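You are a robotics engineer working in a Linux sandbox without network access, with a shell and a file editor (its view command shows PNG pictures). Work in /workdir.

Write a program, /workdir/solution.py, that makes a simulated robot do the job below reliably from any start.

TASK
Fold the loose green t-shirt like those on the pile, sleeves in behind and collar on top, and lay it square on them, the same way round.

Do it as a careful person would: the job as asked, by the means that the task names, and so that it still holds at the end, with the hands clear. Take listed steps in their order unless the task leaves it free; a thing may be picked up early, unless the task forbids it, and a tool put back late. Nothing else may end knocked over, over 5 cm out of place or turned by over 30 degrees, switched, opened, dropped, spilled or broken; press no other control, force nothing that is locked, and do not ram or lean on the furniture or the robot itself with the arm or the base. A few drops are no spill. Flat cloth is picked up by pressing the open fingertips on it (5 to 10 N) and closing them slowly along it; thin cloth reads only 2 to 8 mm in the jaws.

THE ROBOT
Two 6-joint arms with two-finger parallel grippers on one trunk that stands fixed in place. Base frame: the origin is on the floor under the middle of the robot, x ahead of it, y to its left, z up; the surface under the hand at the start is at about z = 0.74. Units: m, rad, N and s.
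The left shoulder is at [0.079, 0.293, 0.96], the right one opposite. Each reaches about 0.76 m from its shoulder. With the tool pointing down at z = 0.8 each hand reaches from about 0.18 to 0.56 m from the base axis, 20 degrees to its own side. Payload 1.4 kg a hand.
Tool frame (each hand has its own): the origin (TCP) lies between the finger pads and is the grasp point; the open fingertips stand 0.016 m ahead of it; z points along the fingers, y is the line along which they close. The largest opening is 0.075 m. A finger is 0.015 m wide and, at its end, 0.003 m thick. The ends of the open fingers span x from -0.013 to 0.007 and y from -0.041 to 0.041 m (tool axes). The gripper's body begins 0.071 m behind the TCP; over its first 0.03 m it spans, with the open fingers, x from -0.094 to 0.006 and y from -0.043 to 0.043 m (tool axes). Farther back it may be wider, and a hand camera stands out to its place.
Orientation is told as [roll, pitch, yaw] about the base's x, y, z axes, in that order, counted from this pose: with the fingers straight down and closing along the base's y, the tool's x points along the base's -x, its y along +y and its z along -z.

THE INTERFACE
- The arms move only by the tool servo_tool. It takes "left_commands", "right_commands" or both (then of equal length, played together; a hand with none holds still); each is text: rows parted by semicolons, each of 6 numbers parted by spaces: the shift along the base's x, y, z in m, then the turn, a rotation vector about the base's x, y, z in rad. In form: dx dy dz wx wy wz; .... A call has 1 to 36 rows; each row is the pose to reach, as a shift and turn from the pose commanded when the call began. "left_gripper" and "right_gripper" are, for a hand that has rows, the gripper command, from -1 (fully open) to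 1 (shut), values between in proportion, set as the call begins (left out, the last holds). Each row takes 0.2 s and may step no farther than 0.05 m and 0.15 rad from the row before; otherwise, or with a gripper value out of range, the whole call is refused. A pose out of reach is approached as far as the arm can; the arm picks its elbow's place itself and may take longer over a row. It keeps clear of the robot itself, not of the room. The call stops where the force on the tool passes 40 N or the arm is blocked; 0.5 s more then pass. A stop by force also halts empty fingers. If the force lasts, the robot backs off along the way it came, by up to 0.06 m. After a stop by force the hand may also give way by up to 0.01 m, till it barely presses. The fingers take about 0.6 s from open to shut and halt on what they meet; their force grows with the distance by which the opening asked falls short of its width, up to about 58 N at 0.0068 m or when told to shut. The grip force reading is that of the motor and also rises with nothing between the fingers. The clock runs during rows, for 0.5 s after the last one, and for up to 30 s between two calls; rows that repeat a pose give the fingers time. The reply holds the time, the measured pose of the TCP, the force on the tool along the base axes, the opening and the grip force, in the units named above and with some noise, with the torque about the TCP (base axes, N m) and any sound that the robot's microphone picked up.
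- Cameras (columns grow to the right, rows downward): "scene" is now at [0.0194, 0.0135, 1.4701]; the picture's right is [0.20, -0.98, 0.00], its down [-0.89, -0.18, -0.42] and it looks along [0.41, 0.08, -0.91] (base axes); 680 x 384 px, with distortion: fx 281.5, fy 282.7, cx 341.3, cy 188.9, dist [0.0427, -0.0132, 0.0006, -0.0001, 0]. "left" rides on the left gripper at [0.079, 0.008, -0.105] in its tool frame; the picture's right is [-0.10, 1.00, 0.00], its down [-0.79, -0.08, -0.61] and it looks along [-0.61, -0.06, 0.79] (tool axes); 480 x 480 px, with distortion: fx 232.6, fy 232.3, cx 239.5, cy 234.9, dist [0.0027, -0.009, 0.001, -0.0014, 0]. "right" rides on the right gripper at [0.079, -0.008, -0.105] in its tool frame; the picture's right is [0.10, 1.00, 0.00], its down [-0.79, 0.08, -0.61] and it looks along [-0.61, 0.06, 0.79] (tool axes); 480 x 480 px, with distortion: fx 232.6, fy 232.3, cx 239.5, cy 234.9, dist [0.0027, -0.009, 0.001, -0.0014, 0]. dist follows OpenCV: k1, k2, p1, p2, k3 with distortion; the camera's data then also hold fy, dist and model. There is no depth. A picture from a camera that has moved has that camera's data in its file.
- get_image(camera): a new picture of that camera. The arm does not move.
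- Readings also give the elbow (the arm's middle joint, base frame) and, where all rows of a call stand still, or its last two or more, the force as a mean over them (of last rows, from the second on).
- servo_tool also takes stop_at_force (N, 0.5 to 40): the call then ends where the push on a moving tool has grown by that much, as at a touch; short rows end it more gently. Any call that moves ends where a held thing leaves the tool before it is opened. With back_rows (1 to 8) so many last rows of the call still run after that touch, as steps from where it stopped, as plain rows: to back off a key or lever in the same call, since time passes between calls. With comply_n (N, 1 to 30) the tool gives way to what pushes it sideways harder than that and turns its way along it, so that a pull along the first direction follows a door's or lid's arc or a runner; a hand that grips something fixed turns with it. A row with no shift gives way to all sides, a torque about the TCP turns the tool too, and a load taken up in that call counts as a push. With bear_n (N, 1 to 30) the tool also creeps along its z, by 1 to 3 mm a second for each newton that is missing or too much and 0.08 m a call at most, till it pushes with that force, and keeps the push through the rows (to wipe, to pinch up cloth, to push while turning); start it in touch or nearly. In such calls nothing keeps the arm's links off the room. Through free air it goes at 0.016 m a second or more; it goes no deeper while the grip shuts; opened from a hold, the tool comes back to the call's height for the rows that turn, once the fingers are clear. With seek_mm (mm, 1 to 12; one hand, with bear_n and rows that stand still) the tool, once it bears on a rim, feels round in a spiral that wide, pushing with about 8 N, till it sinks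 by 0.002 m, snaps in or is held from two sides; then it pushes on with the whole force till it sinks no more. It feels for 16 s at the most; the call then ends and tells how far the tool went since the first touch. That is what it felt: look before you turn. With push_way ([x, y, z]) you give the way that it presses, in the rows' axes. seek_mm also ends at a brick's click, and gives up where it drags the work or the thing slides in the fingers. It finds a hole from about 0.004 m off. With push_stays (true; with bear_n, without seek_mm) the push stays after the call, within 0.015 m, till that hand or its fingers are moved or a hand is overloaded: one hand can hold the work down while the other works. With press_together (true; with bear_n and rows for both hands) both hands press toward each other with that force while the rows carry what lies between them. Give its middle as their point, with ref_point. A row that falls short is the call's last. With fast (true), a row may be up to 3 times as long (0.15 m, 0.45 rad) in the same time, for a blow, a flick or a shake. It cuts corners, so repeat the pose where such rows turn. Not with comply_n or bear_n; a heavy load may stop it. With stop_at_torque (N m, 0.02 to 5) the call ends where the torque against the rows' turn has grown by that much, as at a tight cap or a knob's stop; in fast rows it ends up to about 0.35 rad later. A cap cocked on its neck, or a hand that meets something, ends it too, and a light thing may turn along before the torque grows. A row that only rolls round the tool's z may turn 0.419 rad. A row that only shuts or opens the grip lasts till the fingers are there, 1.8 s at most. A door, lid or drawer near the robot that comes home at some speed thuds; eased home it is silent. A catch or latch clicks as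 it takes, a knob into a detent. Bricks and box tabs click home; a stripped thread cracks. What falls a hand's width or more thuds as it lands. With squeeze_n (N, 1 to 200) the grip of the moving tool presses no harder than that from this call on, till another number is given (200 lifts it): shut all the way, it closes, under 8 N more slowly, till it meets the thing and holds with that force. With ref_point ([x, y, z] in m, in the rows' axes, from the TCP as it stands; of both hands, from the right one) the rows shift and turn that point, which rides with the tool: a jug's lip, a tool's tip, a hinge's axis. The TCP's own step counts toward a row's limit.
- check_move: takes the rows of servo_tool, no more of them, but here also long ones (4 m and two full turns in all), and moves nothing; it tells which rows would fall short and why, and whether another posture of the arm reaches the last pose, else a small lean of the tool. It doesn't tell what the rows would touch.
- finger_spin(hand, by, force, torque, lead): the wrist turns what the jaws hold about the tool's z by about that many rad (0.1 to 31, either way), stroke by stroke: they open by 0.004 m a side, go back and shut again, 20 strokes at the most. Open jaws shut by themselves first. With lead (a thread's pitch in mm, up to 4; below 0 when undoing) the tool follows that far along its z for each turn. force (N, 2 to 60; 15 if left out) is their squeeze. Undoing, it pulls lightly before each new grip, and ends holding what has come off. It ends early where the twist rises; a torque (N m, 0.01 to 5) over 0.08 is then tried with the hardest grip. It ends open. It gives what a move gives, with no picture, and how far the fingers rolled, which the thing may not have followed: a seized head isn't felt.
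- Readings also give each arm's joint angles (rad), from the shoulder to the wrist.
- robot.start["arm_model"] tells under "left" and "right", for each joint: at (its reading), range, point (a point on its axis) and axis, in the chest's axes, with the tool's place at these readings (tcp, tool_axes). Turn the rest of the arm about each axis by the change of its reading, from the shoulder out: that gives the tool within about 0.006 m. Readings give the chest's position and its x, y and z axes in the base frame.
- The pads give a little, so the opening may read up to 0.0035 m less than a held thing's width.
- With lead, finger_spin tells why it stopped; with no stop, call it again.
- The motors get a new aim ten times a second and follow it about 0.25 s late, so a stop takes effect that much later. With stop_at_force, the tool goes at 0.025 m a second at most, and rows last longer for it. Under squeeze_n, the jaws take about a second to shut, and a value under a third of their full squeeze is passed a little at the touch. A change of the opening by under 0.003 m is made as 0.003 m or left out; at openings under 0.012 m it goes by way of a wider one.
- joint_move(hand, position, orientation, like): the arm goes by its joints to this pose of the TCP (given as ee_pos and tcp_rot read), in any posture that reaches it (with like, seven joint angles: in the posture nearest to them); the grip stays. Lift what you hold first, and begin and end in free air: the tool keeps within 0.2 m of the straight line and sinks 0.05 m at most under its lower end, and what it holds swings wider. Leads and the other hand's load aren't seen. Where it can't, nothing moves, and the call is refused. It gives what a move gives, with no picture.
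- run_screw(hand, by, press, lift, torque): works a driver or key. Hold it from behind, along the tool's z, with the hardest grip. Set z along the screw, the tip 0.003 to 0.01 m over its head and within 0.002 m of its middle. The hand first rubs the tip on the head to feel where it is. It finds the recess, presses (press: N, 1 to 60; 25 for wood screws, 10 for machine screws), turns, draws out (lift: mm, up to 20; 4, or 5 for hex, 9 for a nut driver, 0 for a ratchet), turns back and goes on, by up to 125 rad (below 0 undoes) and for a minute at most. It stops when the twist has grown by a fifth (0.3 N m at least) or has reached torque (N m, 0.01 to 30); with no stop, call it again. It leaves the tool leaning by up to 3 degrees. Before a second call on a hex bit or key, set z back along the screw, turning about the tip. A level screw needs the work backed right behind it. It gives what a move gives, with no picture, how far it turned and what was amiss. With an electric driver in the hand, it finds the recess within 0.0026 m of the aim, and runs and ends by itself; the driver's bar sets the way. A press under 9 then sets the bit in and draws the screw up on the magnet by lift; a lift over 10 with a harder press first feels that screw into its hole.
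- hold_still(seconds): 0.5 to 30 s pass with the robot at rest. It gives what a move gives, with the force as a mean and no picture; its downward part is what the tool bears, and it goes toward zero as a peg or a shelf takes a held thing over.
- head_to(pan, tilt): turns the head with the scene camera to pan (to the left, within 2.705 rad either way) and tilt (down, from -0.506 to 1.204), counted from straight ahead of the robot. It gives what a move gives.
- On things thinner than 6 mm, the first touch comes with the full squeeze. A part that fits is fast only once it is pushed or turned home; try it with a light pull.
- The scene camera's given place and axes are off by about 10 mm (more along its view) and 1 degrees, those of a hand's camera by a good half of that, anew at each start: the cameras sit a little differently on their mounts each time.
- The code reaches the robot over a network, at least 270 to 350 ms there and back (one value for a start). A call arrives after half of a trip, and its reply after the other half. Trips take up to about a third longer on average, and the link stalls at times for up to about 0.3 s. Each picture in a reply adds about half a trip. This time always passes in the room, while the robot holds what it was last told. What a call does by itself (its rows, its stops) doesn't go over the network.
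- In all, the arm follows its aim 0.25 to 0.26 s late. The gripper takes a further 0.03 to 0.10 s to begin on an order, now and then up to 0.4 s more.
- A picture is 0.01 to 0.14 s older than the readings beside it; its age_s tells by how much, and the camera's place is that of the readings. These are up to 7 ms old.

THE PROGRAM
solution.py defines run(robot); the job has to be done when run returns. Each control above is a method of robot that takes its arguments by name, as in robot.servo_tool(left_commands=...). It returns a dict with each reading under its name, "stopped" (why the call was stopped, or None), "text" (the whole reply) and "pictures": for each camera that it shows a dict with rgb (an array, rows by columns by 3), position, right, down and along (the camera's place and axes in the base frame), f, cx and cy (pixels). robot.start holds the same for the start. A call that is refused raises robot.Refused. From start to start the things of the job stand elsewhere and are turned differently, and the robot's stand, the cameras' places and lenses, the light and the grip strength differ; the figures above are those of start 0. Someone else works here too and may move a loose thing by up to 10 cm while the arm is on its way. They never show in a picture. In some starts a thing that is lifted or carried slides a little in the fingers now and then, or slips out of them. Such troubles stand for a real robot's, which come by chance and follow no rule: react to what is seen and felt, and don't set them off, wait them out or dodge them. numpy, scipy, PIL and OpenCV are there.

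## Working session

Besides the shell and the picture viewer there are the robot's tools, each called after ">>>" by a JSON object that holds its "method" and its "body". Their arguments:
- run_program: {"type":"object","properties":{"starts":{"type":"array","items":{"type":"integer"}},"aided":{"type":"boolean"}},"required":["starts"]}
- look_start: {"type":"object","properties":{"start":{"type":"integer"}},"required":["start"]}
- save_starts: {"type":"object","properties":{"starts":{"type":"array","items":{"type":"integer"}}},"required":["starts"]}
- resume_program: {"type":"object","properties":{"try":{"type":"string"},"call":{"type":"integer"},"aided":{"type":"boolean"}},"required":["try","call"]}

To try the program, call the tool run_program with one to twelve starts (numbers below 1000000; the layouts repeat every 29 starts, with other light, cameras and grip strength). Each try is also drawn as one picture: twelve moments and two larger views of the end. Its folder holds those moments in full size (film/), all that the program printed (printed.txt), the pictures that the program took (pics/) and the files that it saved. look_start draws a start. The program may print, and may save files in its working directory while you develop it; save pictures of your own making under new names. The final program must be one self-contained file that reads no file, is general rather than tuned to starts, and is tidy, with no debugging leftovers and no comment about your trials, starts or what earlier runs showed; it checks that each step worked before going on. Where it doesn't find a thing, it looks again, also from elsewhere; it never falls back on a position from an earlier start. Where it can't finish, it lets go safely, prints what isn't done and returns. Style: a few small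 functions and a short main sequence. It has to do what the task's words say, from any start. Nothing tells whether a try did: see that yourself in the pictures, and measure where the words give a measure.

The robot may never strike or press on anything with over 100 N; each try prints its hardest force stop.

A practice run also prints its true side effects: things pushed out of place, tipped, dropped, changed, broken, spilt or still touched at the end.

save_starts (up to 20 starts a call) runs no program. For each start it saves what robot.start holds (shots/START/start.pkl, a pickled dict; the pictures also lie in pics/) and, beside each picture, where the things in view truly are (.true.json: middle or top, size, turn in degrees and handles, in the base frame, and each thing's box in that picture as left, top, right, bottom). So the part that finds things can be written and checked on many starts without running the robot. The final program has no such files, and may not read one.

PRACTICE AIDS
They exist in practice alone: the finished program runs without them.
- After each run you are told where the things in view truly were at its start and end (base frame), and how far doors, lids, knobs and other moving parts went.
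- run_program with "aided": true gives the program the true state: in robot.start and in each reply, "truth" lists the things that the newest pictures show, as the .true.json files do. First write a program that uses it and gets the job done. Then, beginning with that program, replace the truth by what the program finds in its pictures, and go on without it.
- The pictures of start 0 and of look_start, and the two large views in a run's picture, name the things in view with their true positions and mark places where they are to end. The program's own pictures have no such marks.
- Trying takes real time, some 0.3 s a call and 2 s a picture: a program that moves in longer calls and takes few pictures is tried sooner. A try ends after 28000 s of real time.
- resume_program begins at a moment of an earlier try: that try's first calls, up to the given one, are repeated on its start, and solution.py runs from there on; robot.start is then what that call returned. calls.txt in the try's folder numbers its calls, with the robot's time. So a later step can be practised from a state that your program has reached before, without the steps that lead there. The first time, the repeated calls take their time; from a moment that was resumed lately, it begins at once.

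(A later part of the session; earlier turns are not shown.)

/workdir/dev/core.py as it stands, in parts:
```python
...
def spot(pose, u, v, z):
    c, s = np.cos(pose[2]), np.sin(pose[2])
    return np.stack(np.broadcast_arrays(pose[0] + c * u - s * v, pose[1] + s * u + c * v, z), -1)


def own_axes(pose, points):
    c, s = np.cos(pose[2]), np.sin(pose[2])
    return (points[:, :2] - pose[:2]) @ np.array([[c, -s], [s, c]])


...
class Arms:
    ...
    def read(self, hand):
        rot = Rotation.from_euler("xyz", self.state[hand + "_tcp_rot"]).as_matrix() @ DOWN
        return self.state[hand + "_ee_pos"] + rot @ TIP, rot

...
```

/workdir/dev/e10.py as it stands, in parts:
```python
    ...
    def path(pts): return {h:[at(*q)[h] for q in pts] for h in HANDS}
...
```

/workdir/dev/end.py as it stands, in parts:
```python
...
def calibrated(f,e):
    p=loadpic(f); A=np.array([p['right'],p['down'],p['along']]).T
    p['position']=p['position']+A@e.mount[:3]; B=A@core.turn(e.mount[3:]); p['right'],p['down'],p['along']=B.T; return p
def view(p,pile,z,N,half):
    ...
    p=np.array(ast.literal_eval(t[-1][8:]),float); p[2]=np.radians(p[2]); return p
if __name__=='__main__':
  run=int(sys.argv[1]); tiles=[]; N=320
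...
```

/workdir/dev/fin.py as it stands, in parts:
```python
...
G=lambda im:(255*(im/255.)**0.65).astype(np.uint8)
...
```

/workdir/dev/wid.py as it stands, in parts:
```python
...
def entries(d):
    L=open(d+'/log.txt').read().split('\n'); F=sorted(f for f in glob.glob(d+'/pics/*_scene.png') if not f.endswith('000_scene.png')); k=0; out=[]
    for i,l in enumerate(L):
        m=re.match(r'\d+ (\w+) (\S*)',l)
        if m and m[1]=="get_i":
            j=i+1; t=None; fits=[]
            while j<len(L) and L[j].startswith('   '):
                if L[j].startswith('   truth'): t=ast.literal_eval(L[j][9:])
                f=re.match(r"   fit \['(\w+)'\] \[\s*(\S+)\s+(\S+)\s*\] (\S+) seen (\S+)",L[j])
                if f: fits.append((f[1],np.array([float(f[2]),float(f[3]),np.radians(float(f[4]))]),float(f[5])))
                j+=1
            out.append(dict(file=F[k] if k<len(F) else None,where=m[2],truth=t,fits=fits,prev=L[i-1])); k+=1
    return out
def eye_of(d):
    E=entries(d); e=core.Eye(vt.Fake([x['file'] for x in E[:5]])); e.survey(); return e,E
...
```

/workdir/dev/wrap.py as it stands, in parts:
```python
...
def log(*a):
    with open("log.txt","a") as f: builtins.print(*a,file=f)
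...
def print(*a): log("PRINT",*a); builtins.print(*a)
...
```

>>> {"method": "run_program", "body": {"starts": [145,146,147,148,149,150,151,152,153,154,155,156], "aided": true}}

```text
start 145: the program ran to its end; ended at 221 s after 79 calls; force stops 0; side effects: none; picture: runs/040_start145/film.png
truly, at the start (base frame, m): green t-shirt middle [0.451, 0.04, 0.742], its own corners (two of the hem, then the upper outer ends) [[0.183, 0.209, 0.742], [0.201, -0.155, 0.743], [0.591, -0.227, 0.743], [0.564, 0.321, 0.743]], the middle of its top edge [0.675, 0.052, 0.742], 100% lying open; folded green t-shirt middle [0.274, -0.411, 0.771], turned -86.0 degrees; folded green t-shirt middle [0.268, -0.406, 0.75], turned -88.0 degrees
truly, at the end (base frame, m): green t-shirt middle [0.31, -0.408, 0.799], its own corners (two of the hem, then the upper outer ends) [[0.396, -0.329, 0.791], [0.393, -0.428, 0.787], [0.357, -0.361, 0.811], [0.363, -0.409, 0.798]], the middle of its top edge [0.427, -0.407, 0.776], 26% lying open; folded green t-shirt middle [0.304, -0.414, 0.771], turned -85.0 degrees; folded green t-shirt middle [0.298, -0.415, 0.75], turned -87.0 degrees

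start 146: the program ran to its end; ended at 190 s after 67 calls; force stops 0; side effects: none; picture: runs/040_start146/film.png
truly, at the start (base frame, m): green t-shirt middle [0.553, 0.142, 0.742], its own corners (two of the hem, then the upper outer ends) [[0.28, 0.304, 0.742], [0.308, -0.06, 0.743], [0.7, -0.122, 0.743], [0.659, 0.425, 0.743]], the middle of its top edge [0.776, 0.158, 0.742], 100% lying open; folded green t-shirt middle [0.444, -0.317, 0.771], turned -94.0 degrees; folded green t-shirt middle [0.438, -0.311, 0.75], turned -97.0 degrees
truly, at the end (base frame, m): green t-shirt middle [0.438, -0.315, 0.797], its own corners (two of the hem, then the upper outer ends) [[0.527, -0.283, 0.801], [0.54, -0.347, 0.79], [0.507, -0.292, 0.8], [0.479, -0.32, 0.786]], the middle of its top edge [0.563, -0.324, 0.781], 27% lying open; folded green t-shirt middle [0.444, -0.317, 0.771], turned -94.0 degrees; folded green t-shirt middle [0.438, -0.311, 0.75], turned -97.0 degrees

start 147: the program ran to its end; ended at 188 s after 67 calls; force stops 0; side effects: none; picture: runs/040_start147/film.png
truly, at the start (base frame, m): green t-shirt middle [0.479, 0.177, 0.742], its own corners (two of the hem, then the upper outer ends) [[0.191, 0.311, 0.742], [0.255, -0.048, 0.743], [0.652, -0.071, 0.743], [0.556, 0.469, 0.743]], the middle of its top edge [0.699, 0.216, 0.742], 100% lying open; folded green t-shirt middle [0.428, -0.303, 0.771], turned -77.0 degrees; folded green t-shirt middle [0.421, -0.299, 0.75], turned -79.0 degrees
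truly, at the end (base frame, m): green t-shirt middle [0.428, -0.307, 0.798], its own corners (two of the hem, then the upper outer ends) [[0.516, -0.259, 0.795], [0.511, -0.309, 0.802], [0.473, -0.25, 0.812], [0.462, -0.314, 0.791]], the middle of its top edge [0.545, -0.278, 0.78], 27% lying open; folded green t-shirt middle [0.428, -0.303, 0.771], turned -77.0 degrees; folded green t-shirt middle [0.421, -0.299, 0.75], turned -79.0 degrees

start 148: the program ran to its end; ended at 177 s after 67 calls; force stops 0; side effects: none; picture: runs/040_start148/film.png
truly, at the start (base frame, m): green t-shirt middle [0.448, 0.156, 0.742], its own corners (two of the hem, then the upper outer ends) [[0.181, 0.327, 0.742], [0.197, -0.037, 0.743], [0.587, -0.112, 0.743], [0.563, 0.436, 0.743]], the middle of its top edge [0.672, 0.166, 0.742], 100% lying open; folded green t-shirt middle [0.418, -0.345, 0.771], turned -89.0 degrees; folded green t-shirt middle [0.412, -0.339, 0.75], turned -91.0 degrees
truly, at the end (base frame, m): green t-shirt middle [0.42, -0.341, 0.794], its own corners (two of the hem, then the upper outer ends) [[0.538, -0.302, 0.789], [0.524, -0.367, 0.79], [0.48, -0.317, 0.788], [0.469, -0.344, 0.786]], the middle of its top edge [0.539, -0.345, 0.783], 28% lying open; folded green t-shirt middle [0.418, -0.345, 0.771], turned -89.0 degrees; folded green t-shirt middle [0.412, -0.339, 0.75], turned -91.0 degrees

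start 149: the program ran to its end; ended at 222 s after 79 calls; force stops 0; side effects: none; picture: runs/040_start149/film.png
truly, at the start (base frame, m): green t-shirt middle [0.513, -0.018, 0.742], its own corners (two of the hem, then the upper outer ends) [[0.248, 0.156, 0.742], [0.259, -0.208, 0.743], [0.648, -0.288, 0.743], [0.631, 0.26, 0.743]], the middle of its top edge [0.737, -0.011, 0.742], 100% lying open
truly, at the end (base frame, m): green t-shirt middle [0.45, -0.469, 0.796], its own corners (two of the hem, then the upper outer ends) [[0.541, -0.363, 0.785], [0.567, -0.481, 0.791], [0.496, -0.423, 0.794], [0.486, -0.464, 0.792]], the middle of its top edge [0.56, -0.427, 0.791], 27% lying open; folded green t-shirt middle [0.445, -0.47, 0.771], turned -74.0 degrees; folded green t-shirt middle [0.437, -0.471, 0.75], turned -75.0 degrees

start 150: the program ran to its end; ended at 190 s after 68 calls; force stops 0; side effects: none; picture: runs/040_start150/film.png
truly, at the start (base frame, m): green t-shirt middle [0.555, 0.172, 0.742], its own corners (two of the hem, then the upper outer ends) [[0.329, 0.396, 0.742], [0.268, 0.036, 0.743], [0.634, -0.119, 0.743], [0.726, 0.422, 0.743]], the middle of its top edge [0.776, 0.135, 0.742], 100% lying open; folded green t-shirt middle [0.416, -0.337, 0.771], turned -77.0 degrees; folded green t-shirt middle [0.409, -0.332, 0.75], turned -80.0 degrees
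truly, at the end (base frame, m): green t-shirt middle [0.414, -0.337, 0.796], its own corners (two of the hem, then the upper outer ends) [[0.496, -0.263, 0.796], [0.521, -0.351, 0.789], [0.466, -0.289, 0.805], [0.452, -0.335, 0.796]], the middle of its top edge [0.533, -0.311, 0.78], 28% lying open; folded green t-shirt middle [0.416, -0.337, 0.771], turned -77.0 degrees; folded green t-shirt middle [0.409, -0.332, 0.75], turned -80.0 degrees

start 151: the program ran to its end; ended at 214 s after 79 calls; force stops 0; side effects: none; picture: runs/040_start151/film.png
truly, at the start (base frame, m): green t-shirt middle [0.486, 0.037, 0.742], its own corners (two of the hem, then the upper outer ends) [[0.193, 0.158, 0.742], [0.272, -0.198, 0.743], [0.669, -0.203, 0.743], [0.55, 0.332, 0.743]], the middle of its top edge [0.704, 0.086, 0.742], 100% lying open; folded green t-shirt middle [0.365, -0.396, 0.771], turned -60.0 degrees; folded green t-shirt middle [0.357, -0.394, 0.75], turned -63.0 degrees
truly, at the end (base frame, m): green t-shirt middle [0.382, -0.398, 0.799], its own corners (two of the hem, then the upper outer ends) [[0.452, -0.33, 0.792], [0.49, -0.411, 0.783], [0.433, -0.339, 0.8], [0.414, -0.4, 0.791]], the middle of its top edge [0.484, -0.333, 0.778], 27% lying open; folded green t-shirt middle [0.38, -0.396, 0.771], turned -61.0 degrees; folded green t-shirt middle [0.373, -0.398, 0.75], turned -64.0 degrees

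start 152: the program ran to its end; ended at 179 s after 68 calls; force stops 0; side effects: none; picture: runs/040_start152/film.png
truly, at the start (base frame, m): green t-shirt middle [0.555, 0.085, 0.742], its own corners (two of the hem, then the upper outer ends) [[0.284, 0.251, 0.742], [0.307, -0.113, 0.743], [0.699, -0.181, 0.743], [0.664, 0.367, 0.743]], the middle of its top edge [0.779, 0.099, 0.742], 100% lying open; folded green t-shirt middle [0.423, -0.335, 0.771], turned -77.0 degrees; folded green t-shirt middle [0.416, -0.331, 0.75], turned -80.0 degrees
truly, at the end (base frame, m): green t-shirt middle [0.425, -0.342, 0.797], its own corners (two of the hem, then the upper outer ends) [[0.511, -0.279, 0.786], [0.51, -0.346, 0.801], [0.481, -0.29, 0.807], [0.466, -0.318, 0.789]], the middle of its top edge [0.546, -0.325, 0.779], 27% lying open; folded green t-shirt middle [0.423, -0.335, 0.771], turned -77.0 degrees; folded green t-shirt middle [0.416, -0.331, 0.75], turned -80.0 degrees

start 153: the program ran to its end; ended at 220 s after 80 calls; force stops 0; side effects: none; picture: runs/040_start153/film.png
truly, at the start (base frame, m): green t-shirt middle [0.469, 0.054, 0.742], its own corners (two of the hem, then the upper outer ends) [[0.215, 0.243, 0.742], [0.204, -0.121, 0.743], [0.588, -0.224, 0.743], [0.604, 0.324, 0.743]], the middle of its top edge [0.693, 0.047, 0.742], 100% lying open; folded green t-shirt middle [0.398, -0.412, 0.771], turned -60.0 degrees; folded green t-shirt middle [0.39, -0.41, 0.75], turned -63.0 degrees
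truly, at the end (base frame, m): green t-shirt middle [0.421, -0.409, 0.798], its own corners (two of the hem, then the upper outer ends) [[0.473, -0.302, 0.787], [0.528, -0.425, 0.791], [0.47, -0.368, 0.798], [0.47, -0.381, 0.796]], the middle of its top edge [0.534, -0.37, 0.782], 29% lying open; folded green t-shirt middle [0.416, -0.407, 0.771], turned -61.0 degrees; folded green t-shirt middle [0.409, -0.409, 0.75], turned -63.0 degrees

start 154: the program ran to its end; ended at 193 s after 71 calls; force stops 0; side effects: none; picture: runs/040_start154/film.png
truly, at the start (base frame, m): green t-shirt middle [0.465, 0.067, 0.742], its own corners (two of the hem, then the upper outer ends) [[0.187, 0.22, 0.742], [0.227, -0.143, 0.743], [0.621, -0.192, 0.743], [0.561, 0.354, 0.743]], the middle of its top edge [0.688, 0.092, 0.742], 100% lying open; folded green t-shirt middle [0.316, -0.299, 0.771], turned -95.0 degrees; folded green t-shirt middle [0.311, -0.293, 0.75], turned -97.0 degrees
truly, at the end (base frame, m): green t-shirt middle [0.313, -0.295, 0.799], its own corners (two of the hem, then the upper outer ends) [[0.413, -0.248, 0.79], [0.395, -0.35, 0.798], [0.372, -0.264, 0.812], [0.356, -0.28, 0.787]], the middle of its top edge [0.422, -0.315, 0.783], 27% lying open; folded green t-shirt middle [0.316, -0.299, 0.771], turned -95.0 degrees; folded green t-shirt middle [0.311, -0.293, 0.75], turned -97.0 degrees

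start 155: the program ran to its end; ended at 182 s after 68 calls; force stops 0; side effects: none; picture: runs/040_start155/film.png
truly, at the start (base frame, m): green t-shirt middle [0.493, 0.094, 0.742], its own corners (two of the hem, then the upper outer ends) [[0.205, 0.229, 0.742], [0.269, -0.131, 0.743], [0.666, -0.154, 0.743], [0.57, 0.387, 0.743]], the middle of its top edge [0.713, 0.134, 0.742], 100% lying open; folded green t-shirt middle [0.402, -0.302, 0.771], turned -84.0 degrees; folded green t-shirt middle [0.396, -0.297, 0.75], turned -87.0 degrees
truly, at the end (base frame, m): green t-shirt middle [0.405, -0.302, 0.799], its own corners (two of the hem, then the upper outer ends) [[0.502, -0.235, 0.787], [0.501, -0.332, 0.798], [0.466, -0.279, 0.802], [0.452, -0.305, 0.786]], the middle of its top edge [0.516, -0.298, 0.783], 26% lying open; folded green t-shirt middle [0.402, -0.302, 0.771], turned -84.0 degrees; folded green t-shirt middle [0.396, -0.297, 0.75], turned -87.0 degrees

start 156: the program ran to its end; ended at 222 s after 82 calls; force stops 0; side effects: none; picture: runs/040_start156/film.png
truly, at the start (base frame, m): green t-shirt middle [0.487, 0.067, 0.742], its own corners (two of the hem, then the upper outer ends) [[0.212, 0.225, 0.742], [0.245, -0.138, 0.743], [0.638, -0.195, 0.742], [0.589, 0.351, 0.743]], the middle of its top edge [0.71, 0.087, 0.742], 100% lying open; folded green t-shirt middle [0.328, -0.374, 0.771], turned -56.0 degrees; folded green t-shirt middle [0.32, -0.373, 0.75], turned -58.0 degrees
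truly, at the end (base frame, m): green t-shirt middle [0.339, -0.378, 0.801], its own corners (two of the hem, then the upper outer ends) [[0.389, -0.31, 0.8], [0.401, -0.348, 0.791], [0.379, -0.301, 0.811], [0.365, -0.355, 0.787]], the middle of its top edge [0.441, -0.328, 0.783], 26% lying open; folded green t-shirt middle [0.337, -0.372, 0.771], turned -57.0 degrees; folded green t-shirt middle [0.325, -0.365, 0.75], turned -60.0 degrees
```

```bash
cd /workdir/dev; python3 end.py 40 145 146 147 148 149 150 151 152 153 154 155 156; grep -H "overhang\|PRINT" ../runs/040*/log.txt | cut -c12-; python3 wid.py 40 145 146 147 148 149 150 151 152 153 154 155 156 | awk '$2<50' | uniq -w4
```

```text
145 c (   7    5  18) top 43 neck ( 123   -4  -5) hem (  99   77  10) (  87  -22   6) slv -48 | v@-80  118/-105 @0  120/ -96 @75  122/ -94 far 120
146 c (  -6    2  16) top 46 neck ( 119    1   0) hem (  80   40  20) (  98  -23   9) slv -30 | v@-80  113/-102 @0  115/-103 @75  113/-109 far 110
147 c (  -1   -4  17) top 38 neck ( 120   -2  -1) hem (  96   23  14) (  80  -25  21) slv -60 | v@-80  119/-107 @0  121/-105 @75  116/-106 far 116
148 c (   2    4  13) top 44 neck ( 121   -2   2) hem ( 121   41   8) ( 106  -24   9) slv -27 | v@-80  116/ -96 @0  120/-107 @75  128/-118 far 134
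149 c (   5   -0  15) top 44 neck ( 122   10  10) hem ( 122   76   4) ( 114  -44  10) slv -37 | v@-80  127/-104 @0  131/-107 @75  127/-122 far 138
150 c (  -2    0  15) top 39 neck ( 120   -1  -1) hem (  95   54  15) (  99  -37   8) slv -42 | v@-80  121/ -97 @0  123/-103 @75  119/-105 far 121
151 c (   1   -3  18) top 43 neck ( 122    5  -3) hem (  95   23  11) (  89  -66   2) slv -44 | v@-80  124/ -93 @0  125/-114 @75  130/-115 far 122
152 c (   0   -7  16) top 43 neck ( 122  -18  -2) hem (  98   35   5) (  82  -30  20) slv -24 | v@-80  120/-105 @0  123/-107 @75  116/-107 far 113
153 c (   3   -4  17) top 42 neck ( 121  -25   1) hem ( 101   64   6) (  89  -70  10) slv -11 | v@-80  124/-109 @0  127/-105 @75  132/-109 far 122
154 c (  -3    4  18) top 40 neck ( 107   -7   2) hem (  92   59   9) (  83  -44  17) slv -17 | v@-80  111/ -97 @0  113/-100 @75  111/-106 far 112
155 c (   3   -0  18) top 45 neck ( 114   -8   2) hem ( 106   56   6) (  95  -40  17) slv -24 | v@-80  118/-102 @0  119/-102 @75  118/-115 far 127
156 c (  -2   -6  20) top 48 neck ( 111  -20   2) hem (  77   24  19) (  67  -15  10) slv -38 | v@-80  133/ -94 @0  136/ -95 @75  139/ -96 far 123
_start145/log.txt:   overhang -0.0008
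_start146/log.txt:   overhang -0.0011
_start147/log.txt:   overhang 0.0001
_start148/log.txt:   overhang 0.0055
_start149/log.txt:   overhang 0.0055
_start150/log.txt:   overhang -0.0005
_start151/log.txt:   overhang 0.0023
_start152/log.txt:   overhang -0.0008
_start153/log.txt:   overhang 0.0013
_start154/log.txt:   overhang -0.0005
_start155/log.txt:   overhang 0.0039
_start156/log.txt:   overhang 0.0024
154  29  1.0 |  97 -156 =253 |  95  -96 =191 |  97  -92 =189 |  96  -96 =192 |  95 -101 =197  neck   -5 hem   36  -36 slv  -56   51 top 22
156  30  1.0 |  98 -109 =207 |  95  -88 =183 |  92  -88 =181 |  91  -93 =184 |  92  -93 =185  neck   -9 hem   33  -26 slv  -61   59 top 24
```

View /workdir/dev/m.png

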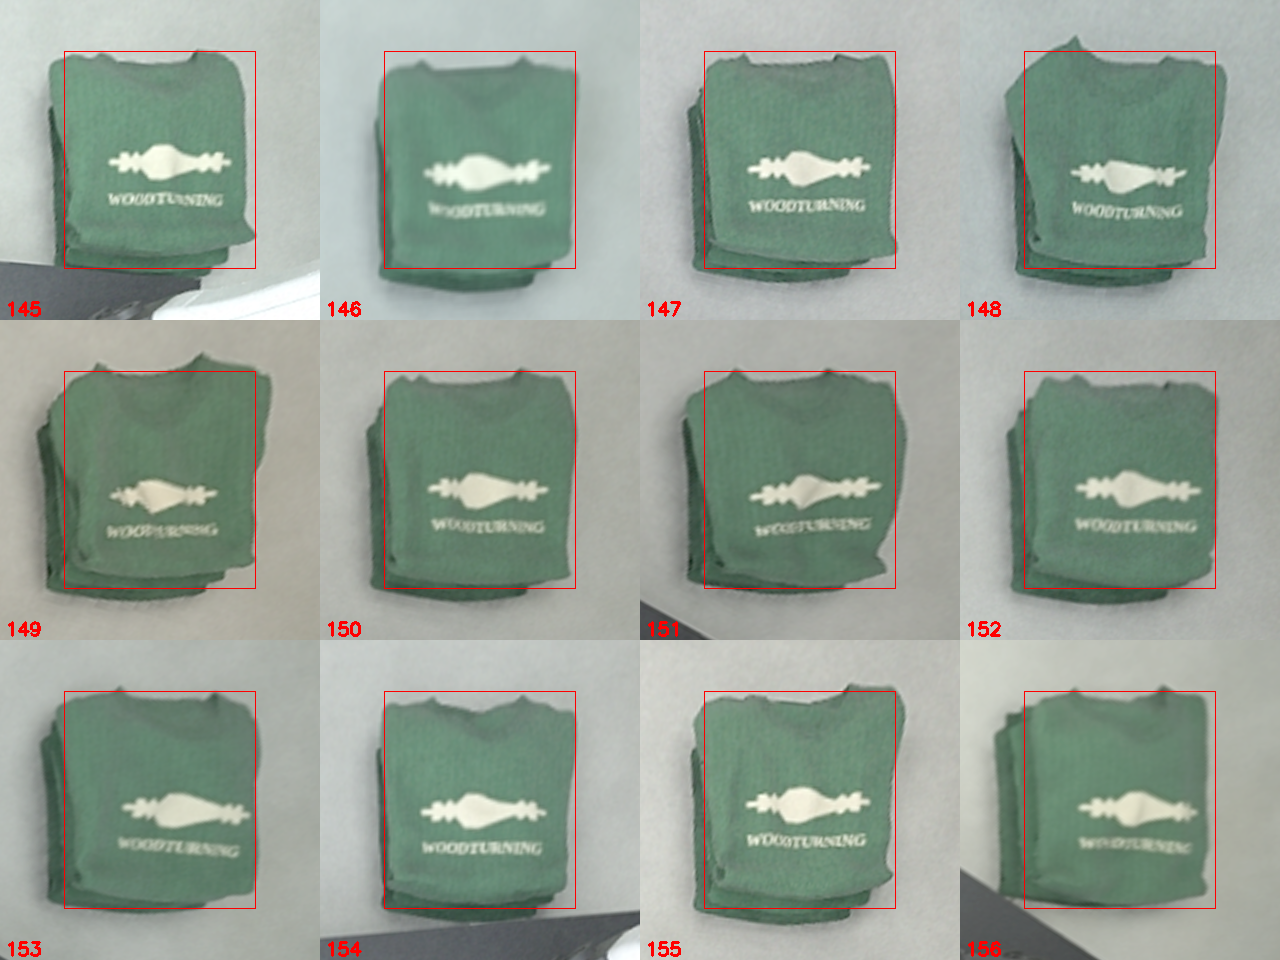

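```bash
cd /workdir/dev; python3 - <<'E'
s=open('wid.py').read()
s=s.replace("out.append(dict(file","fits.sort(key=lambda f:(f[0]=='PILE',-f[2]))\n            out.append(dict(file")
open('wid.py','w').write(s)
E
python3 wid.py 40 145 146 147 148 149 150 151 152 153 154 155 156; cat sl.py; cat hang.py; cat skew.py
```

```text
145  85  1.0 |  88  -92 =180 |  90  -89 =179 |  97  -94 =191 |  96  -98 =194 |  95  -98 =193  neck   -1 hem   21  -16 slv  -30   58 top 26
145  29  1.0 |  86  -92 =179 |  89  -88 =177 |  94  -91 =185 |  95  -96 =191 |  95  -98 =192  neck   -4 hem   22  -21 slv  -30   57 top 24
145  29  1.0 |  86  -93 =179 |  89  -88 =177 |  94  -91 =185 |  95  -96 =192 |  94  -97 =192  neck   -4 hem   22  -21 slv  -30   57 top 24
146  85 0.98 |  92  -97 =189 |  95  -90 =185 |  93  -94 =187 |  93  -94 =187 |  96  -96 =192  neck    3 hem   27  -20 slv  -40   49 top 28
146  28  1.0 |  94 -159 =252 |  93  -91 =184 |  92  -93 =185 |  93  -94 =187 |  96  -98 =194  neck    4 hem   30  -20 slv  -39   51 top 23
147  84  1.0 |  97  -97 =194 | 100 -100 =200 | 101  -98 =199 |  97 -100 =197 |  98  -99 =197  neck    0 hem   40  -19 slv  -47   52 top 26
147  29  1.0 |  96  -98 =194 |  98  -98 =196 |  97  -95 =192 |  95  -97 =192 |  97  -98 =195  neck   -2 hem   39  -22 slv  -45   52 top 26
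148  84 0.99 |  95  -98 =193 |  99  -96 =195 |  97  -97 =193 |  93  -96 =189 |  94  -92 =186  neck    3 hem   37  -25 slv  -54   56 top 25
148  28  1.0 |  94  -98 =192 |  96  -95 =191 |  95  -94 =189 |  93  -96 =189 |  92  -94 =187  neck    5 hem   37  -26 slv  -53   56 top 24
149  84 0.99 |  93  -96 =189 |  96  -94 =190 |  94  -95 =190 |  94  -93 =187 |  95  -93 =187  neck    5 hem   32  -33 slv  -38   55 top 29
149  29  1.0 |  93  -94 =187 |  92  -91 =184 |  93  -93 =186 |  93  -93 =186 |  93  -93 =186  neck    2 hem   31  -35 slv  -36   53 top 29
149  29  1.0 |  93  -94 =187 |  92  -91 =184 |  93  -93 =186 |  94  -93 =187 |  92  -93 =185  neck    2 hem   31  -35 slv  -36   53 top 29
150  84  1.0 |  94  -94 =188 |  96  -96 =193 |  96  -96 =192 |  93  -98 =191 | 100  -96 =196  neck    3 hem   41  -14 slv  -56   48 top 24
150  29  1.0 |  91  -97 =188 |  96  -95 =192 |  96  -91 =187 |  93  -95 =188 |  96  -98 =194  neck   -3 hem   37  -19 slv  -57   47 top 20
151  84 0.99 |  83  -89 =171 |  92  -89 =181 |  92  -88 =180 |  90  -95 =185 |  97  -97 =194  neck   -1 hem   24  -17 slv  -58   53 top 25
151  29 0.99 |  84  -93 =177 |  89  -86 =175 |  91  -85 =175 |  90  -93 =183 |  92  -97 =189  neck   -6 hem   29  -22 slv  -57   54 top 25
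151  29 0.99 |  84  -94 =177 |  89  -87 =175 |  91  -84 =175 |  90  -93 =183 |  92  -97 =189  neck   -6 hem   28  -23 slv  -57   54 top 25
152  85  1.0 |  95  -92 =187 |  94  -95 =190 |  97  -94 =191 |  92  -94 =187 |  93  -90 =183  neck   -8 hem   40  -18 slv  -52   62 top 23
152  29  1.0 |  93  -93 =186 |  96  -96 =191 |  95  -93 =188 |  91  -93 =184 |  90  -90 =180  neck  -11 hem   40  -21 slv  -48   62 top 22
153  85  1.0 |  94  -94 =188 |  97  -97 =193 |  95  -94 =189 |  93  -97 =190 |  98  -96 =194  neck   -6 hem   31  -19 slv  -51   52 top 23
153  28  1.0 |  94  -93 =187 |  94  -95 =189 |  94  -91 =185 |  94  -95 =188 |  97  -96 =192  neck   -7 hem   30  -19 slv  -49   54 top 24
153  28 0.99 |  94  -93 =187 |  94  -95 =189 |  94  -91 =185 |  94  -95 =189 |  96  -96 =193  neck   -8 hem   30  -19 slv  -50   53 top 24
154  84  1.0 | 100  -99 =199 |  97  -98 =195 |  98  -96 =193 |  97  -97 =194 |  98  -99 =197  neck   -0 hem   38  -33 slv  -56   53 top 22
154  29  1.0 |  97 -158 =255 |  95  -96 =191 |  97  -93 =190 |  96  -96 =192 |  95 -101 =196  neck   -5 hem   36  -36 slv  -56   51 top 22
154  29  1.0 |  97 -156 =253 |  95  -96 =191 |  97  -92 =189 |  96  -96 =192 |  95 -101 =197  neck   -5 hem   36  -36 slv  -56   51 top 22
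155  84  1.0 |  91  -96 =187 |  96  -93 =189 |  94  -92 =187 |  95  -95 =190 |  99 -101 =200  neck    5 hem   31  -19 slv  -36   56 top 23
155  29  1.0 |  92  -95 =188 |  92  -92 =184 |  92  -91 =183 |  93  -94 =187 |  98  -99 =197  neck    2 hem   32  -22 slv  -39   50 top 22
156  84  1.0 |  94  -97 =191 |  94  -91 =185 |  94  -93 =186 |  92  -96 =188 |  96  -93 =189  neck   -3 hem   27  -26 slv  -58   62 top 24
156  29  1.0 |  95  -98 =192 |  92  -91 =183 |  91  -90 =181 |  91  -93 =184 |  93  -93 =186  neck   -7 hem   29  -30 slv  -61   60 top 24
156  30  1.0 |  98 -109 =207 |  95  -88 =183 |  92  -89 =181 |  91  -93 =184 |  92  -93 =185  neck   -9 hem   33  -26 slv  -61   59 top 24
156  30  1.0 |  98 -109 =207 |  95  -88 =183 |  92  -88 =181 |  91  -93 =184 |  92  -93 =185  neck   -9 hem   33  -26 slv  -61   59 top 24
"""sleeve tips (u from the waist or depth below the hands, v) through the stages"""
import sys,ast,re,glob,numpy as np; sys.path.insert(0,'/workdir/dev'); import core
for s in sys.argv[2:]:
    L=open(f'/workdir/runs/{int(sys.argv[1]):03d}_start{s}/log.txt').read().split('\n')
    T=[(i,ast.literal_eval(l[9:])) for i,l in enumerate(L) if l.startswith('   truth')]
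    H=[k for k,(i,t) in enumerate(T) if t['top_z']>0.95]
    if not H: print(s,'none'); continue
    pose=np.array(ast.literal_eval([l for l in L if 'note HANG' in l][0][13:]))
    pl=[l for l in L[:T[H[-1]+1][0]+2] if l.startswith('   pile')][-1]; p=np.array(ast.literal_eval(pl[8:]),float); p[2]=np.radians(p[2])
    def row(t,pose,hang):
        c=np.array(t['own_corners']+[t['neck']]); o=core.own_axes(pose,c)*1000; d=(c[:,2]-c[4,2])*1000 if hang else o[4,0]-o[:,0]
        return 'ov %3.0f hem %3.0f neck %3.0f tips %3.0f %3.0f'%(o[2,1]-o[3,1],o[0,1]-o[1,1],o[4,1],d[3],d[2])
    print(f'{s:>3}',' | '.join([row(T[H[0]-1][1],pose,0),row(T[H[0]][1],pose,1),row(T[H[-1]][1],p,1),row(T[H[-1]+1][1],p,0)]))
import sys,re,ast,numpy as np
sys.path.insert(0,'/workdir/dev'); import core
run=int(sys.argv[1])
for s in sys.argv[2:]:
    L=open(f'/workdir/runs/{run:03d}_start{s}/log.txt').read().split('\n')
    out=[];last=None;var=''
    for i,l in enumerate(L):
        if l.startswith('VAR'): var=l
        if l.startswith('   truth'): 
            t=ast.literal_eval(l[9:]); 
            if not out and not any(x.startswith('HANG') for x in L[:i]): last=t
        if l.startswith('HANG'):
            pose=np.array([float(x) for x in re.findall(r'float64\(([^)]*)\)',l)])
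            tt=[x for x in L[i:i+4] if x.startswith('   truth')]
            if not tt: out.append('   ?   '); continue
            t=ast.literal_eval(tt[0][9:]); c=core.own_axes(pose,np.array(t['own_corners']))*1000
            out.append('%3.0f/%3.0f'%(c[2,1]-c[3,1],c[0,1]-c[1,1]))
    if out:
        c=core.own_axes(pose,np.array(last['own_corners']))*1000
        print(s,var,'table %3.0f/%3.0f'%(c[2,1]-c[3,1],c[0,1]-c[1,1])); print('   ',' '.join(out))
    else: print(s,var,'none')
import sys,ast,re,glob,numpy as np; sys.path.insert(0,'/workdir/dev'); import core,wid
def tips(l):
    return [np.array(x.split(),float) for x in re.findall(r'[lr] n\d+ \[([^\]]*)\]',l)]
for d in sorted(sum([glob.glob(f'/workdir/runs/{int(r):03d}_*') for r in sys.argv[1:]],[])):
    L=open(d+'/log.txt').read().split('\n')
    T=[(i,ast.literal_eval(l[9:])) for i,l in enumerate(L) if l.startswith('   truth')]
    H=[k for k,(i,t) in enumerate(T) if t['top_z']>1.0]
    if not H: continue
    k=H[-1]; i,t=T[k]; pl=[l for l in L[:T[k+1][0]+2] if l.startswith('   pile')][-1]; p=np.array(ast.literal_eval(pl[8:]),float); p[2]=np.radians(p[2])
    o=lambda q:np.r_[core.own_axes(p,np.array([q]))[0],q[2]-.781]*1000
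    a,b=tips([l for l in L[:i] if ' servo' in l][-1]); pin=[l for l in L[:i] if 'pinch/stay' in l and l.count(' n1 ')==2][-1]; pa,pb=tips(pin); gaps=re.findall(r'gap (\S+)',pin)
    t0=T[k-1][1]; c0=np.array(t0['own_corners']); 
    def row(t):
        c=[o(x) for x in t['own_corners']]; return 'neck %3.0f hem %3.0f/%3.0f slv %3.0f %3.0f'%(o(t['neck'])[1],(c[0][1]+c[1][1])/2,c[0][1]-c[1][1],c[3][1],c[2][1])
    c=[o(x) for x in t['own_corners']]
    print(d[-11:].replace('_start','/'),'gap',*['%.1f'%(float(g)*1000) for g in gaps],'dz pinch %3.0f hang %3.0f'%((pa-pb)[2]*1000,(a-b)[2]*1000),'mid v %3.0f'%o((a+b)/2)[1],'| H',row(t),'z neck %2.0f hem %3.0f %3.0f'%(o(t['neck'])[2],c[0][2],c[1][2]),'| E',row(T[k+1][1]))
```

View /workdir/runs/040_start148/film.png

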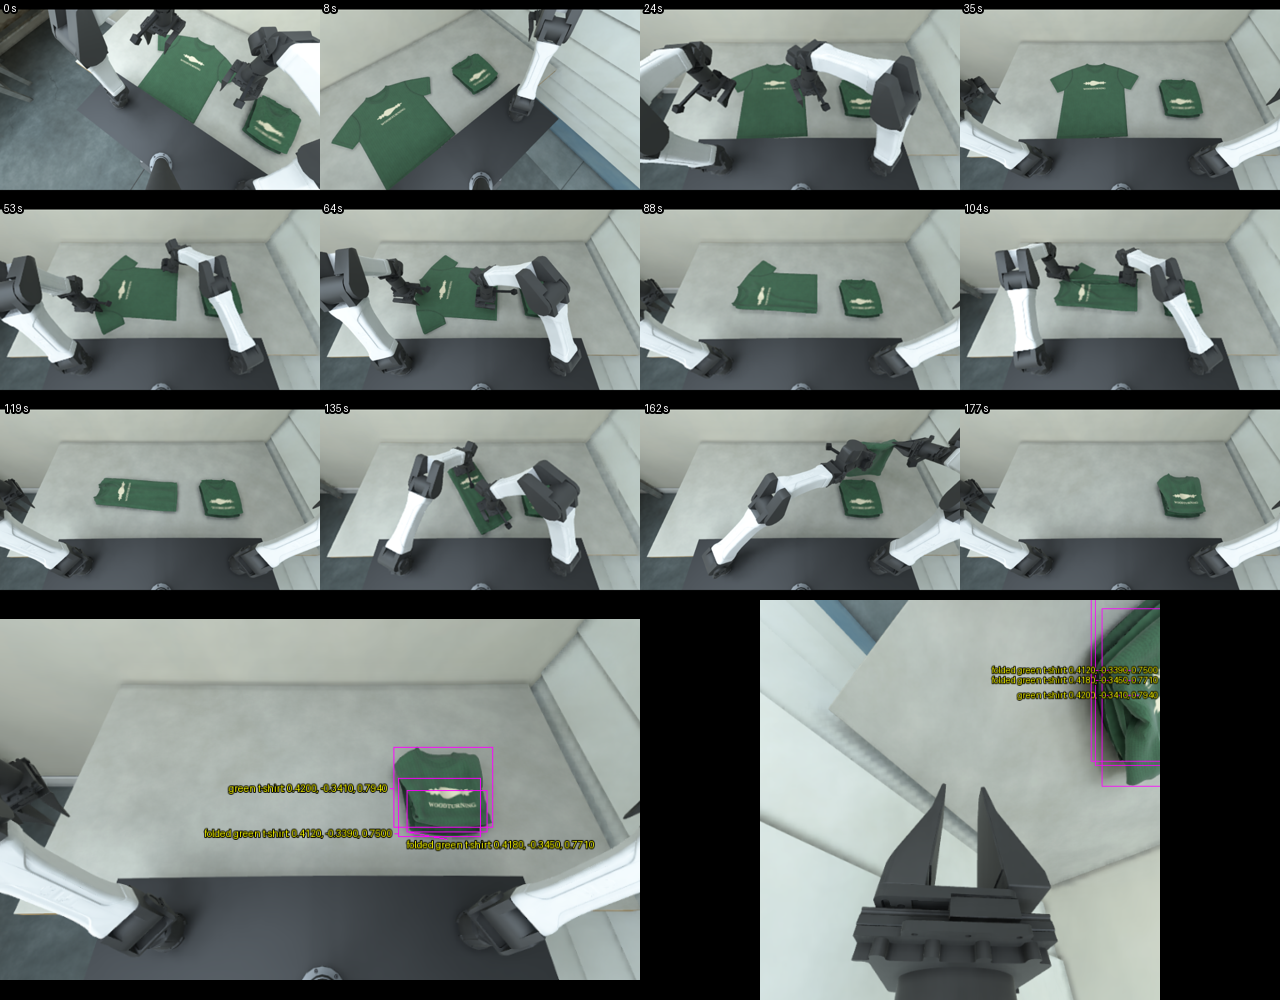

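```bash
cd /workdir/dev; cat > st.py <<'E'
import sys,ast,re,glob,numpy as np; sys.path.insert(0,'/workdir/dev'); import core
def tips(l): return [np.array(x.split(),float) for x in re.findall(r'[lr] n\d+ \[([^\]]*)\]',l)]
for d in sorted(sum([glob.glob(f'/workdir/runs/{int(r):03d}_*') for r in sys.argv[1:]],[])):
    L=open(d+'/log.txt').read().split('\n')
    T=[(i,ast.literal_eval(l[9:])) for i,l in enumerate(L) if l.startswith('   truth')]
    H=[k for k,(i,t) in enumerate(T) if t['top_z']>1.0]
    if not H: continue
    k=H[-1]; i,t=T[k]; pl=[l for l in L[:T[k+1][0]+2] if l.startswith('   pile')][-1]; p=np.array(ast.literal_eval(pl[8:]),float); p[2]=np.radians(p[2])
    f=[re.match(r"   fit \['STRIP'\] \[\s*(\S+)\s+(\S+)\s*\] (\S+) seen (\S+)",l) for l in L[:i]]; f=[m for m in f if m][-1]; sp=np.array([float(f[1]),float(f[2]),np.radians(float(f[3]))])
    pin=[l for l in L[:i] if 'pinch/stay' in l and l.count(' n1 ')==2][-1]; gaps=re.findall(r'gap (\S+)',pin); pa,pb=tips(pin)
    def row(t,pose,z=False):
        c=np.array(t['own_corners']+[t['neck']]); o=core.own_axes(pose,c)*1000
        s='ov %3.0f hem %3.0f nk %3.0f'%(o[2,1]-o[3,1],o[0,1]-o[1,1],o[4,1])
        if z: s+=' u: nk %3.0f slv %3.0f %3.0f hem %3.0f %3.0f z: nk %2.0f hem %2.0f %2.0f'%(o[4,0],o[3,0],o[2,0],o[0,0],o[1,0],*((c[[4,0,1],2]-.781)*1000))
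        return s
    print(d[-12:].replace('_start','/'),'gap',*['%.1f'%(float(g)*1000) for g in gaps],'|',row(T[H[0]-1][1],sp),'|',row(t,p,1),'|',row(T[k+1][1],p))
E
python3 st.py 39 40; grep -A12 "pick_up/hover" ../runs/040_start148/log.txt | grep -v "truth\|pile \[" | cut -c1-230; grep "lay_on" ../runs/040_start148/log.txt | cut -c1-230
```

```text
/039/29 gap 7.2 7.8 | ov  83 hem  62 nk   7 | ov  37 hem  49 nk  -2 u: nk 151 slv  97 133 hem 121 133 z: nk 61 hem 16 54 | ov  26 hem  55 nk   2
/039/37 gap 8.2 8.0 | ov  80 hem  73 nk   1 | ov  34 hem  55 nk  -7 u: nk 119 slv  99 123 hem 109  84 z: nk 55 hem 32 49 | ov  14 hem  74 nk  -7
/039/40 gap 5.1 7.8 | ov  82 hem  71 nk  13 | ov  42 hem  98 nk -16 u: nk 155 slv  88 119 hem  96  94 z: nk 53 hem 24 56 | ov  37 hem 114 nk -13
/039/41 gap 7.5 7.5 | ov 104 hem  68 nk   2 | ov  14 hem 106 nk  -1 u: nk 143 slv 106 125 hem 122 117 z: nk 60 hem 23 53 | ov  23 hem 120 nk   0
/039/42 gap 8.3 8.0 | ov 102 hem  75 nk  -4 | ov  39 hem  92 nk -21 u: nk 152 slv 104 116 hem 112 127 z: nk 61 hem 39 45 | ov  35 hem 110 nk  -8
/039/43 gap 6.9 6.7 | ov  68 hem  60 nk -34 | ov  28 hem 131 nk -52 u: nk 132 slv 109 132 hem 118 110 z: nk 71 hem 33 33 | ov  35 hem 131 nk -31
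/039/47 gap 7.8 7.3 | ov  85 hem  74 nk   7 | ov  31 hem  45 nk  -3 u: nk 141 slv  88 140 hem 101 127 z: nk 46 hem 26 58 | ov   5 hem  49 nk  -1
/039/49 gap 7.8 6.6 | ov  94 hem  45 nk   6 | ov  14 hem  98 nk  -2 u: nk 129 slv 100 112 hem 117 109 z: nk 68 hem 33 47 | ov   9 hem 107 nk  12
/039/50 gap 7.6 8.3 | ov  75 hem  59 nk   0 | ov  15 hem  53 nk -12 u: nk 143 slv  85 126 hem 104 104 z: nk 49 hem 33 42 | ov  25 hem  53 nk  -6
/039/54 gap 7.0 7.4 | ov 109 hem  75 nk   2 | ov  44 hem  55 nk -17 u: nk 120 slv 106 120 hem 111 113 z: nk 58 hem 27 41 | ov  40 hem  60 nk -16
/039/55 gap 7.7 7.4 | ov 102 hem  63 nk   5 | ov  27 hem  98 nk -19 u: nk 133 slv  89 126 hem 105 112 z: nk 55 hem 29 36 | ov  20 hem  97 nk -10
/039/93 gap 6.6 6.2 | ov 104 hem  52 nk  12 | ov  53 hem  88 nk   5 u: nk 151 slv 118 137 hem 106 102 z: nk 67 hem 24 61 | ov  28 hem  89 nk  20
040/145 gap 6.5 7.3 | ov  87 hem  44 nk  -4 | ov  42 hem  93 nk -18 u: nk 112 slv  90 131 hem 116 100 z: nk 50 hem 29 40 | ov  47 hem  98 nk  -6
040/146 gap 6.8 8.3 | ov  90 hem  49 nk   4 | ov  39 hem  63 nk  -6 u: nk 141 slv 106 141 hem 121 118 z: nk 60 hem 38 54 | ov  30 hem  63 nk   1
040/147 gap 6.8 8.1 | ov  96 hem  61 nk  -2 | ov  47 hem  48 nk   3 u: nk 143 slv  99 132 hem 110 128 z: nk 57 hem 31 50 | ov  60 hem  48 nk  -2
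040/148 gap 8.3 7.1 | ov 108 hem  63 nk   5 | ov  26 hem  73 nk  -6 u: nk 140 slv 115 134 hem 125 130 z: nk 61 hem 26 43 | ov  27 hem  65 nk  -2
040/149 gap 7.5 7.1 | ov  89 hem  66 nk   2 | ov  31 hem 119 nk   7 u: nk 146 slv 116 140 hem 133 114 z: nk 64 hem 16 41 | ov  36 hem 120 nk  11
040/150 gap 7.0 8.6 | ov 104 hem  56 nk  -3 | ov  23 hem  77 nk  -5 u: nk 143 slv  99 136 hem 126 132 z: nk 53 hem 36 51 | ov  42 hem  91 nk  -1
040/151 gap 7.8 7.4 | ov 111 hem  51 nk  -6 | ov  33 hem  82 nk  -2 u: nk 145 slv  97 135 hem 121 117 z: nk 48 hem 28 36 | ov  44 hem  90 nk   5
040/152 gap 7.2 7.2 | ov 110 hem  61 nk -11 | ov  25 hem  69 nk -24 u: nk 141 slv  99 137 hem 124 119 z: nk 54 hem 30 49 | ov  24 hem  65 nk -18
040/153 gap 5.3 8.7 | ov 103 hem  49 nk  -8 | ov   8 hem 117 nk -22 u: nk 139 slv 109 123 hem 115 120 z: nk 55 hem 34 23 | ov  12 hem 134 nk -27
040/154 gap 6.7 7.1 | ov 107 hem  72 nk  -5 | ov  15 hem  75 nk -17 u: nk 119 slv  82 132 hem 115 121 z: nk 54 hem 30 46 | ov  17 hem 103 nk  -7
040/155 gap 8.4 7.0 | ov  90 hem  54 nk   2 | ov  41 hem  76 nk  -6 u: nk 123 slv  98 134 hem 119  99 z: nk 55 hem 26 42 | ov  24 hem  96 nk  -8
040/156 gap 7.4 6.7 | ov 121 hem  59 nk  -9 | ov  39 hem  41 nk -25 u: nk 113 slv  76 141 hem 103  93 z: nk 50 hem 27 52 | ov  38 hem  39 nk -20
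55 servo pick_up/hover t=145.3  | l n20 [0.431 0.087 0.767] e[-1  1  1] w[1 0 0] F[0.4, -0.2, 0.8] gap 0.0649 | r n20 [ 0.488 -0.029  0.776] e[1 0 1] w[ 0  0 -1] F[-4.7, -0.9, 0.8] gap 0.0646
56 get_i pick_up/hover/moved t=None 
57 servo pick_up/pinch/press t=147.1  | l n3 [0.432 0.085 0.747] e[ 0  0 -1] w[0 0 0] F[-2.2, 0.3, 0.8] gap 0.0649 | r n3 [ 0.486 -0.028  0.757] e[-1  1  0] w[0 0 0] F[-3.3, -1.4, 1.5] gap 0.0646
58 servo pick_up/pinch/press/stay t=149.1  | l n6 [0.438 0.079 0.74 ] e[ 6 -5 -7] w[-2 -1 -1] F[-1.2, 1.4, 7.5] gap 0.0649 | r n6 [ 0.486 -0.027  0.745] e[  0   1 -12] w[1 0 0] F[-1.6, -2.1, 8.2] gap 0.0648
59 servo pick_up/pinch/stay t=154.9  | l n1 [0.442 0.076 0.74 ] e[ 4 -3 -1] w[-1 -1  0] F[-2.6, 1.3, 8.6] gap 0.0083 | r n1 [ 0.483 -0.022  0.745] e[-3  4 -1] w[2 1 0] F[-2.7, -1.7, 8.9] gap 0.0071
60 servo pick_up t=158.3  | l n13 [0.43  0.084 1.014] e[-10   8 -11] w[2 3 1] F[-0.8, 1.5, -2.6] gap 0.008 | r n13 [ 0.486 -0.027  1.025] e[  3  -6 -14] w[-3 -1 -1] F[-0.6, -0.3, -1.2] gap 0.0068
61 servo lay_on_pile t=162.0  | l n14 [ 0.541 -0.285  1.021] e[0 2 0] w[0 1 0] F[-2.7, 3.3, -0.3] gap 0.0077 | r n14 [ 0.527 -0.396  1.041] e[-1  0  2] w[0 0 0] F[0.2, 0.0, 0.7] gap 0.0068
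62 get_i lay_on_pile t=None 
   fit ['PILE'] [ 0.4188 -0.3449] 1.5 seen 1.0
63 servo lay_on_pile t=167.9  | l n22 [ 0.34  -0.269  0.798] e[ 2 -6  6] w[-2 -2  0] F[1.0, -3.1, 0.8] gap 0.0075 | r n22 [ 0.33  -0.41   0.806] e[0 5 3] w[ 2 -1  0] F[1.0, -0.2, -0.1] gap 0.0066
61 servo lay_on_pile t=162.0  | l n14 [ 0.541 -0.285  1.021] e[0 2 0] w[0 1 0] F[-2.7, 3.3, -0.3] gap 0.0077 | r n14 [ 0.527 -0.396  1.041] e[-1  0  2] w[0 0 0] F[0.2, 0.0, 0.7] gap 0.0068
62 get_i lay_on_pile t=None 
63 servo lay_on_pile t=167.9  | l n22 [ 0.34  -0.269  0.798] e[ 2 -6  6] w[-2 -2  0] F[1.0, -3.1, 0.8] gap 0.0075 | r n22 [ 0.33  -0.41   0.806] e[0 5 3] w[ 2 -1  0] F[1.0, -0.2, -0.1] gap 0.0066
64 servo lay_on_pile/stay t=169.1  | l n1 [ 0.339 -0.268  0.798] e[-1  2  0] w[1 0 0] F[-1.5, 2.7, 0.2] gap 0.0265 | r n1 [ 0.329 -0.412  0.805] e[ 0 -1 -1] w[-1  1  0] F[-1.6, 0.3, 0.1] gap 0.0265
65 servo lay_on_pile/withdraw t=174.7  | l n24 [0.277 0.54  0.918] e[ 0  3 -3] w[0 0 0] F[-1.9, -2.1, -0.7] gap 0.0265 | r n24 [ 0.251 -0.622  0.949] e[ 1 -2 -1] w[ 0 -1 -1] F[-1.3, 1.7, -0.2] gap 0.0265
66 get_i lay_on_pile t=None 
```

```bash
cd /workdir/dev; cat > hw.py <<'E'
"""hw.py run starts: the hanging packet, rectified onto its vertical plane"""
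import sys,glob,re,ast; sys.path.insert(0,'/workdir/dev')
from end import *
def hang(d):
    e,E=wid.eye_of(d); k=[i for i,x in enumerate(E) if x['truth'] and x['truth']['top_z']>1.0][-1]
    L=open(d+'/log.txt').read().split('\n'); i=[i for i,l in enumerate(L) if ' get_i lay_on_pile' in l or ' get_i fold_onto_pile t' in l]
    f=[re.match(r"   fit \['PILE'\] \[\s*(\S+)\s+(\S+)\s*\] (\S+) seen (\S+)",l) for l in L[:i[-2] if len(i)>1 and 'lay_on' in L[i[0]] else i[-1]]]; m=[m for m in f if m][-1]
    return calibrated(E[k]['file'],e),np.array([float(m[1]),float(m[2]),np.radians(float(m[3]))])
def plane(p,pile,u,N=320,half=0.18):
    g=half-(np.arange(N)+.5)*2*half/N; Z,V=np.meshgrid(g,g,indexing='ij')
    P=core.spot(pile,u,V,0.93+Z).reshape(-1,3); A=np.array([p['right'],p['down'],p['along']]); C=(P-p['position'])@A.T
    K=np.array([[p['f'],0,p['cx']],[0,p['fy'],p['cy']],[0,0,1]]); px=cv2.projectPoints(C,np.zeros(3),np.zeros(3),K,np.array(p['dist'],float))[0].reshape(N,N,2).astype(np.float32)
    return cv2.remap(p['rgb'],px[...,0],px[...,1],cv2.INTER_CUBIC)
if __name__=='__main__':
    tiles=[]
    for s in sys.argv[2:]:
        p,pile=hang(f'/workdir/runs/{int(sys.argv[1]):03d}_start{s}'); im=G(plane(p,pile,0.115)); k=320/0.36
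        for v in (-0.1075,0.1075): cv2.line(im,(int(160+v*k),0),(int(160+v*k),320),(255,0,0),1)
        cv2.putText(im,s,(5,315),0,0.6,(255,0,0),2); tiles.append(im)
    while len(tiles)%4: tiles.append(tiles[0]*0)
    cv2.imwrite('/workdir/dev/m1.png',np.vstack([np.hstack(tiles[i:i+4]) for i in range(0,len(tiles),4)])[:,:,::-1])
E
python3 hw.py 40 145 146 147 148 149 150 151 152 153 154 155 156
```

```text
(no output)
```

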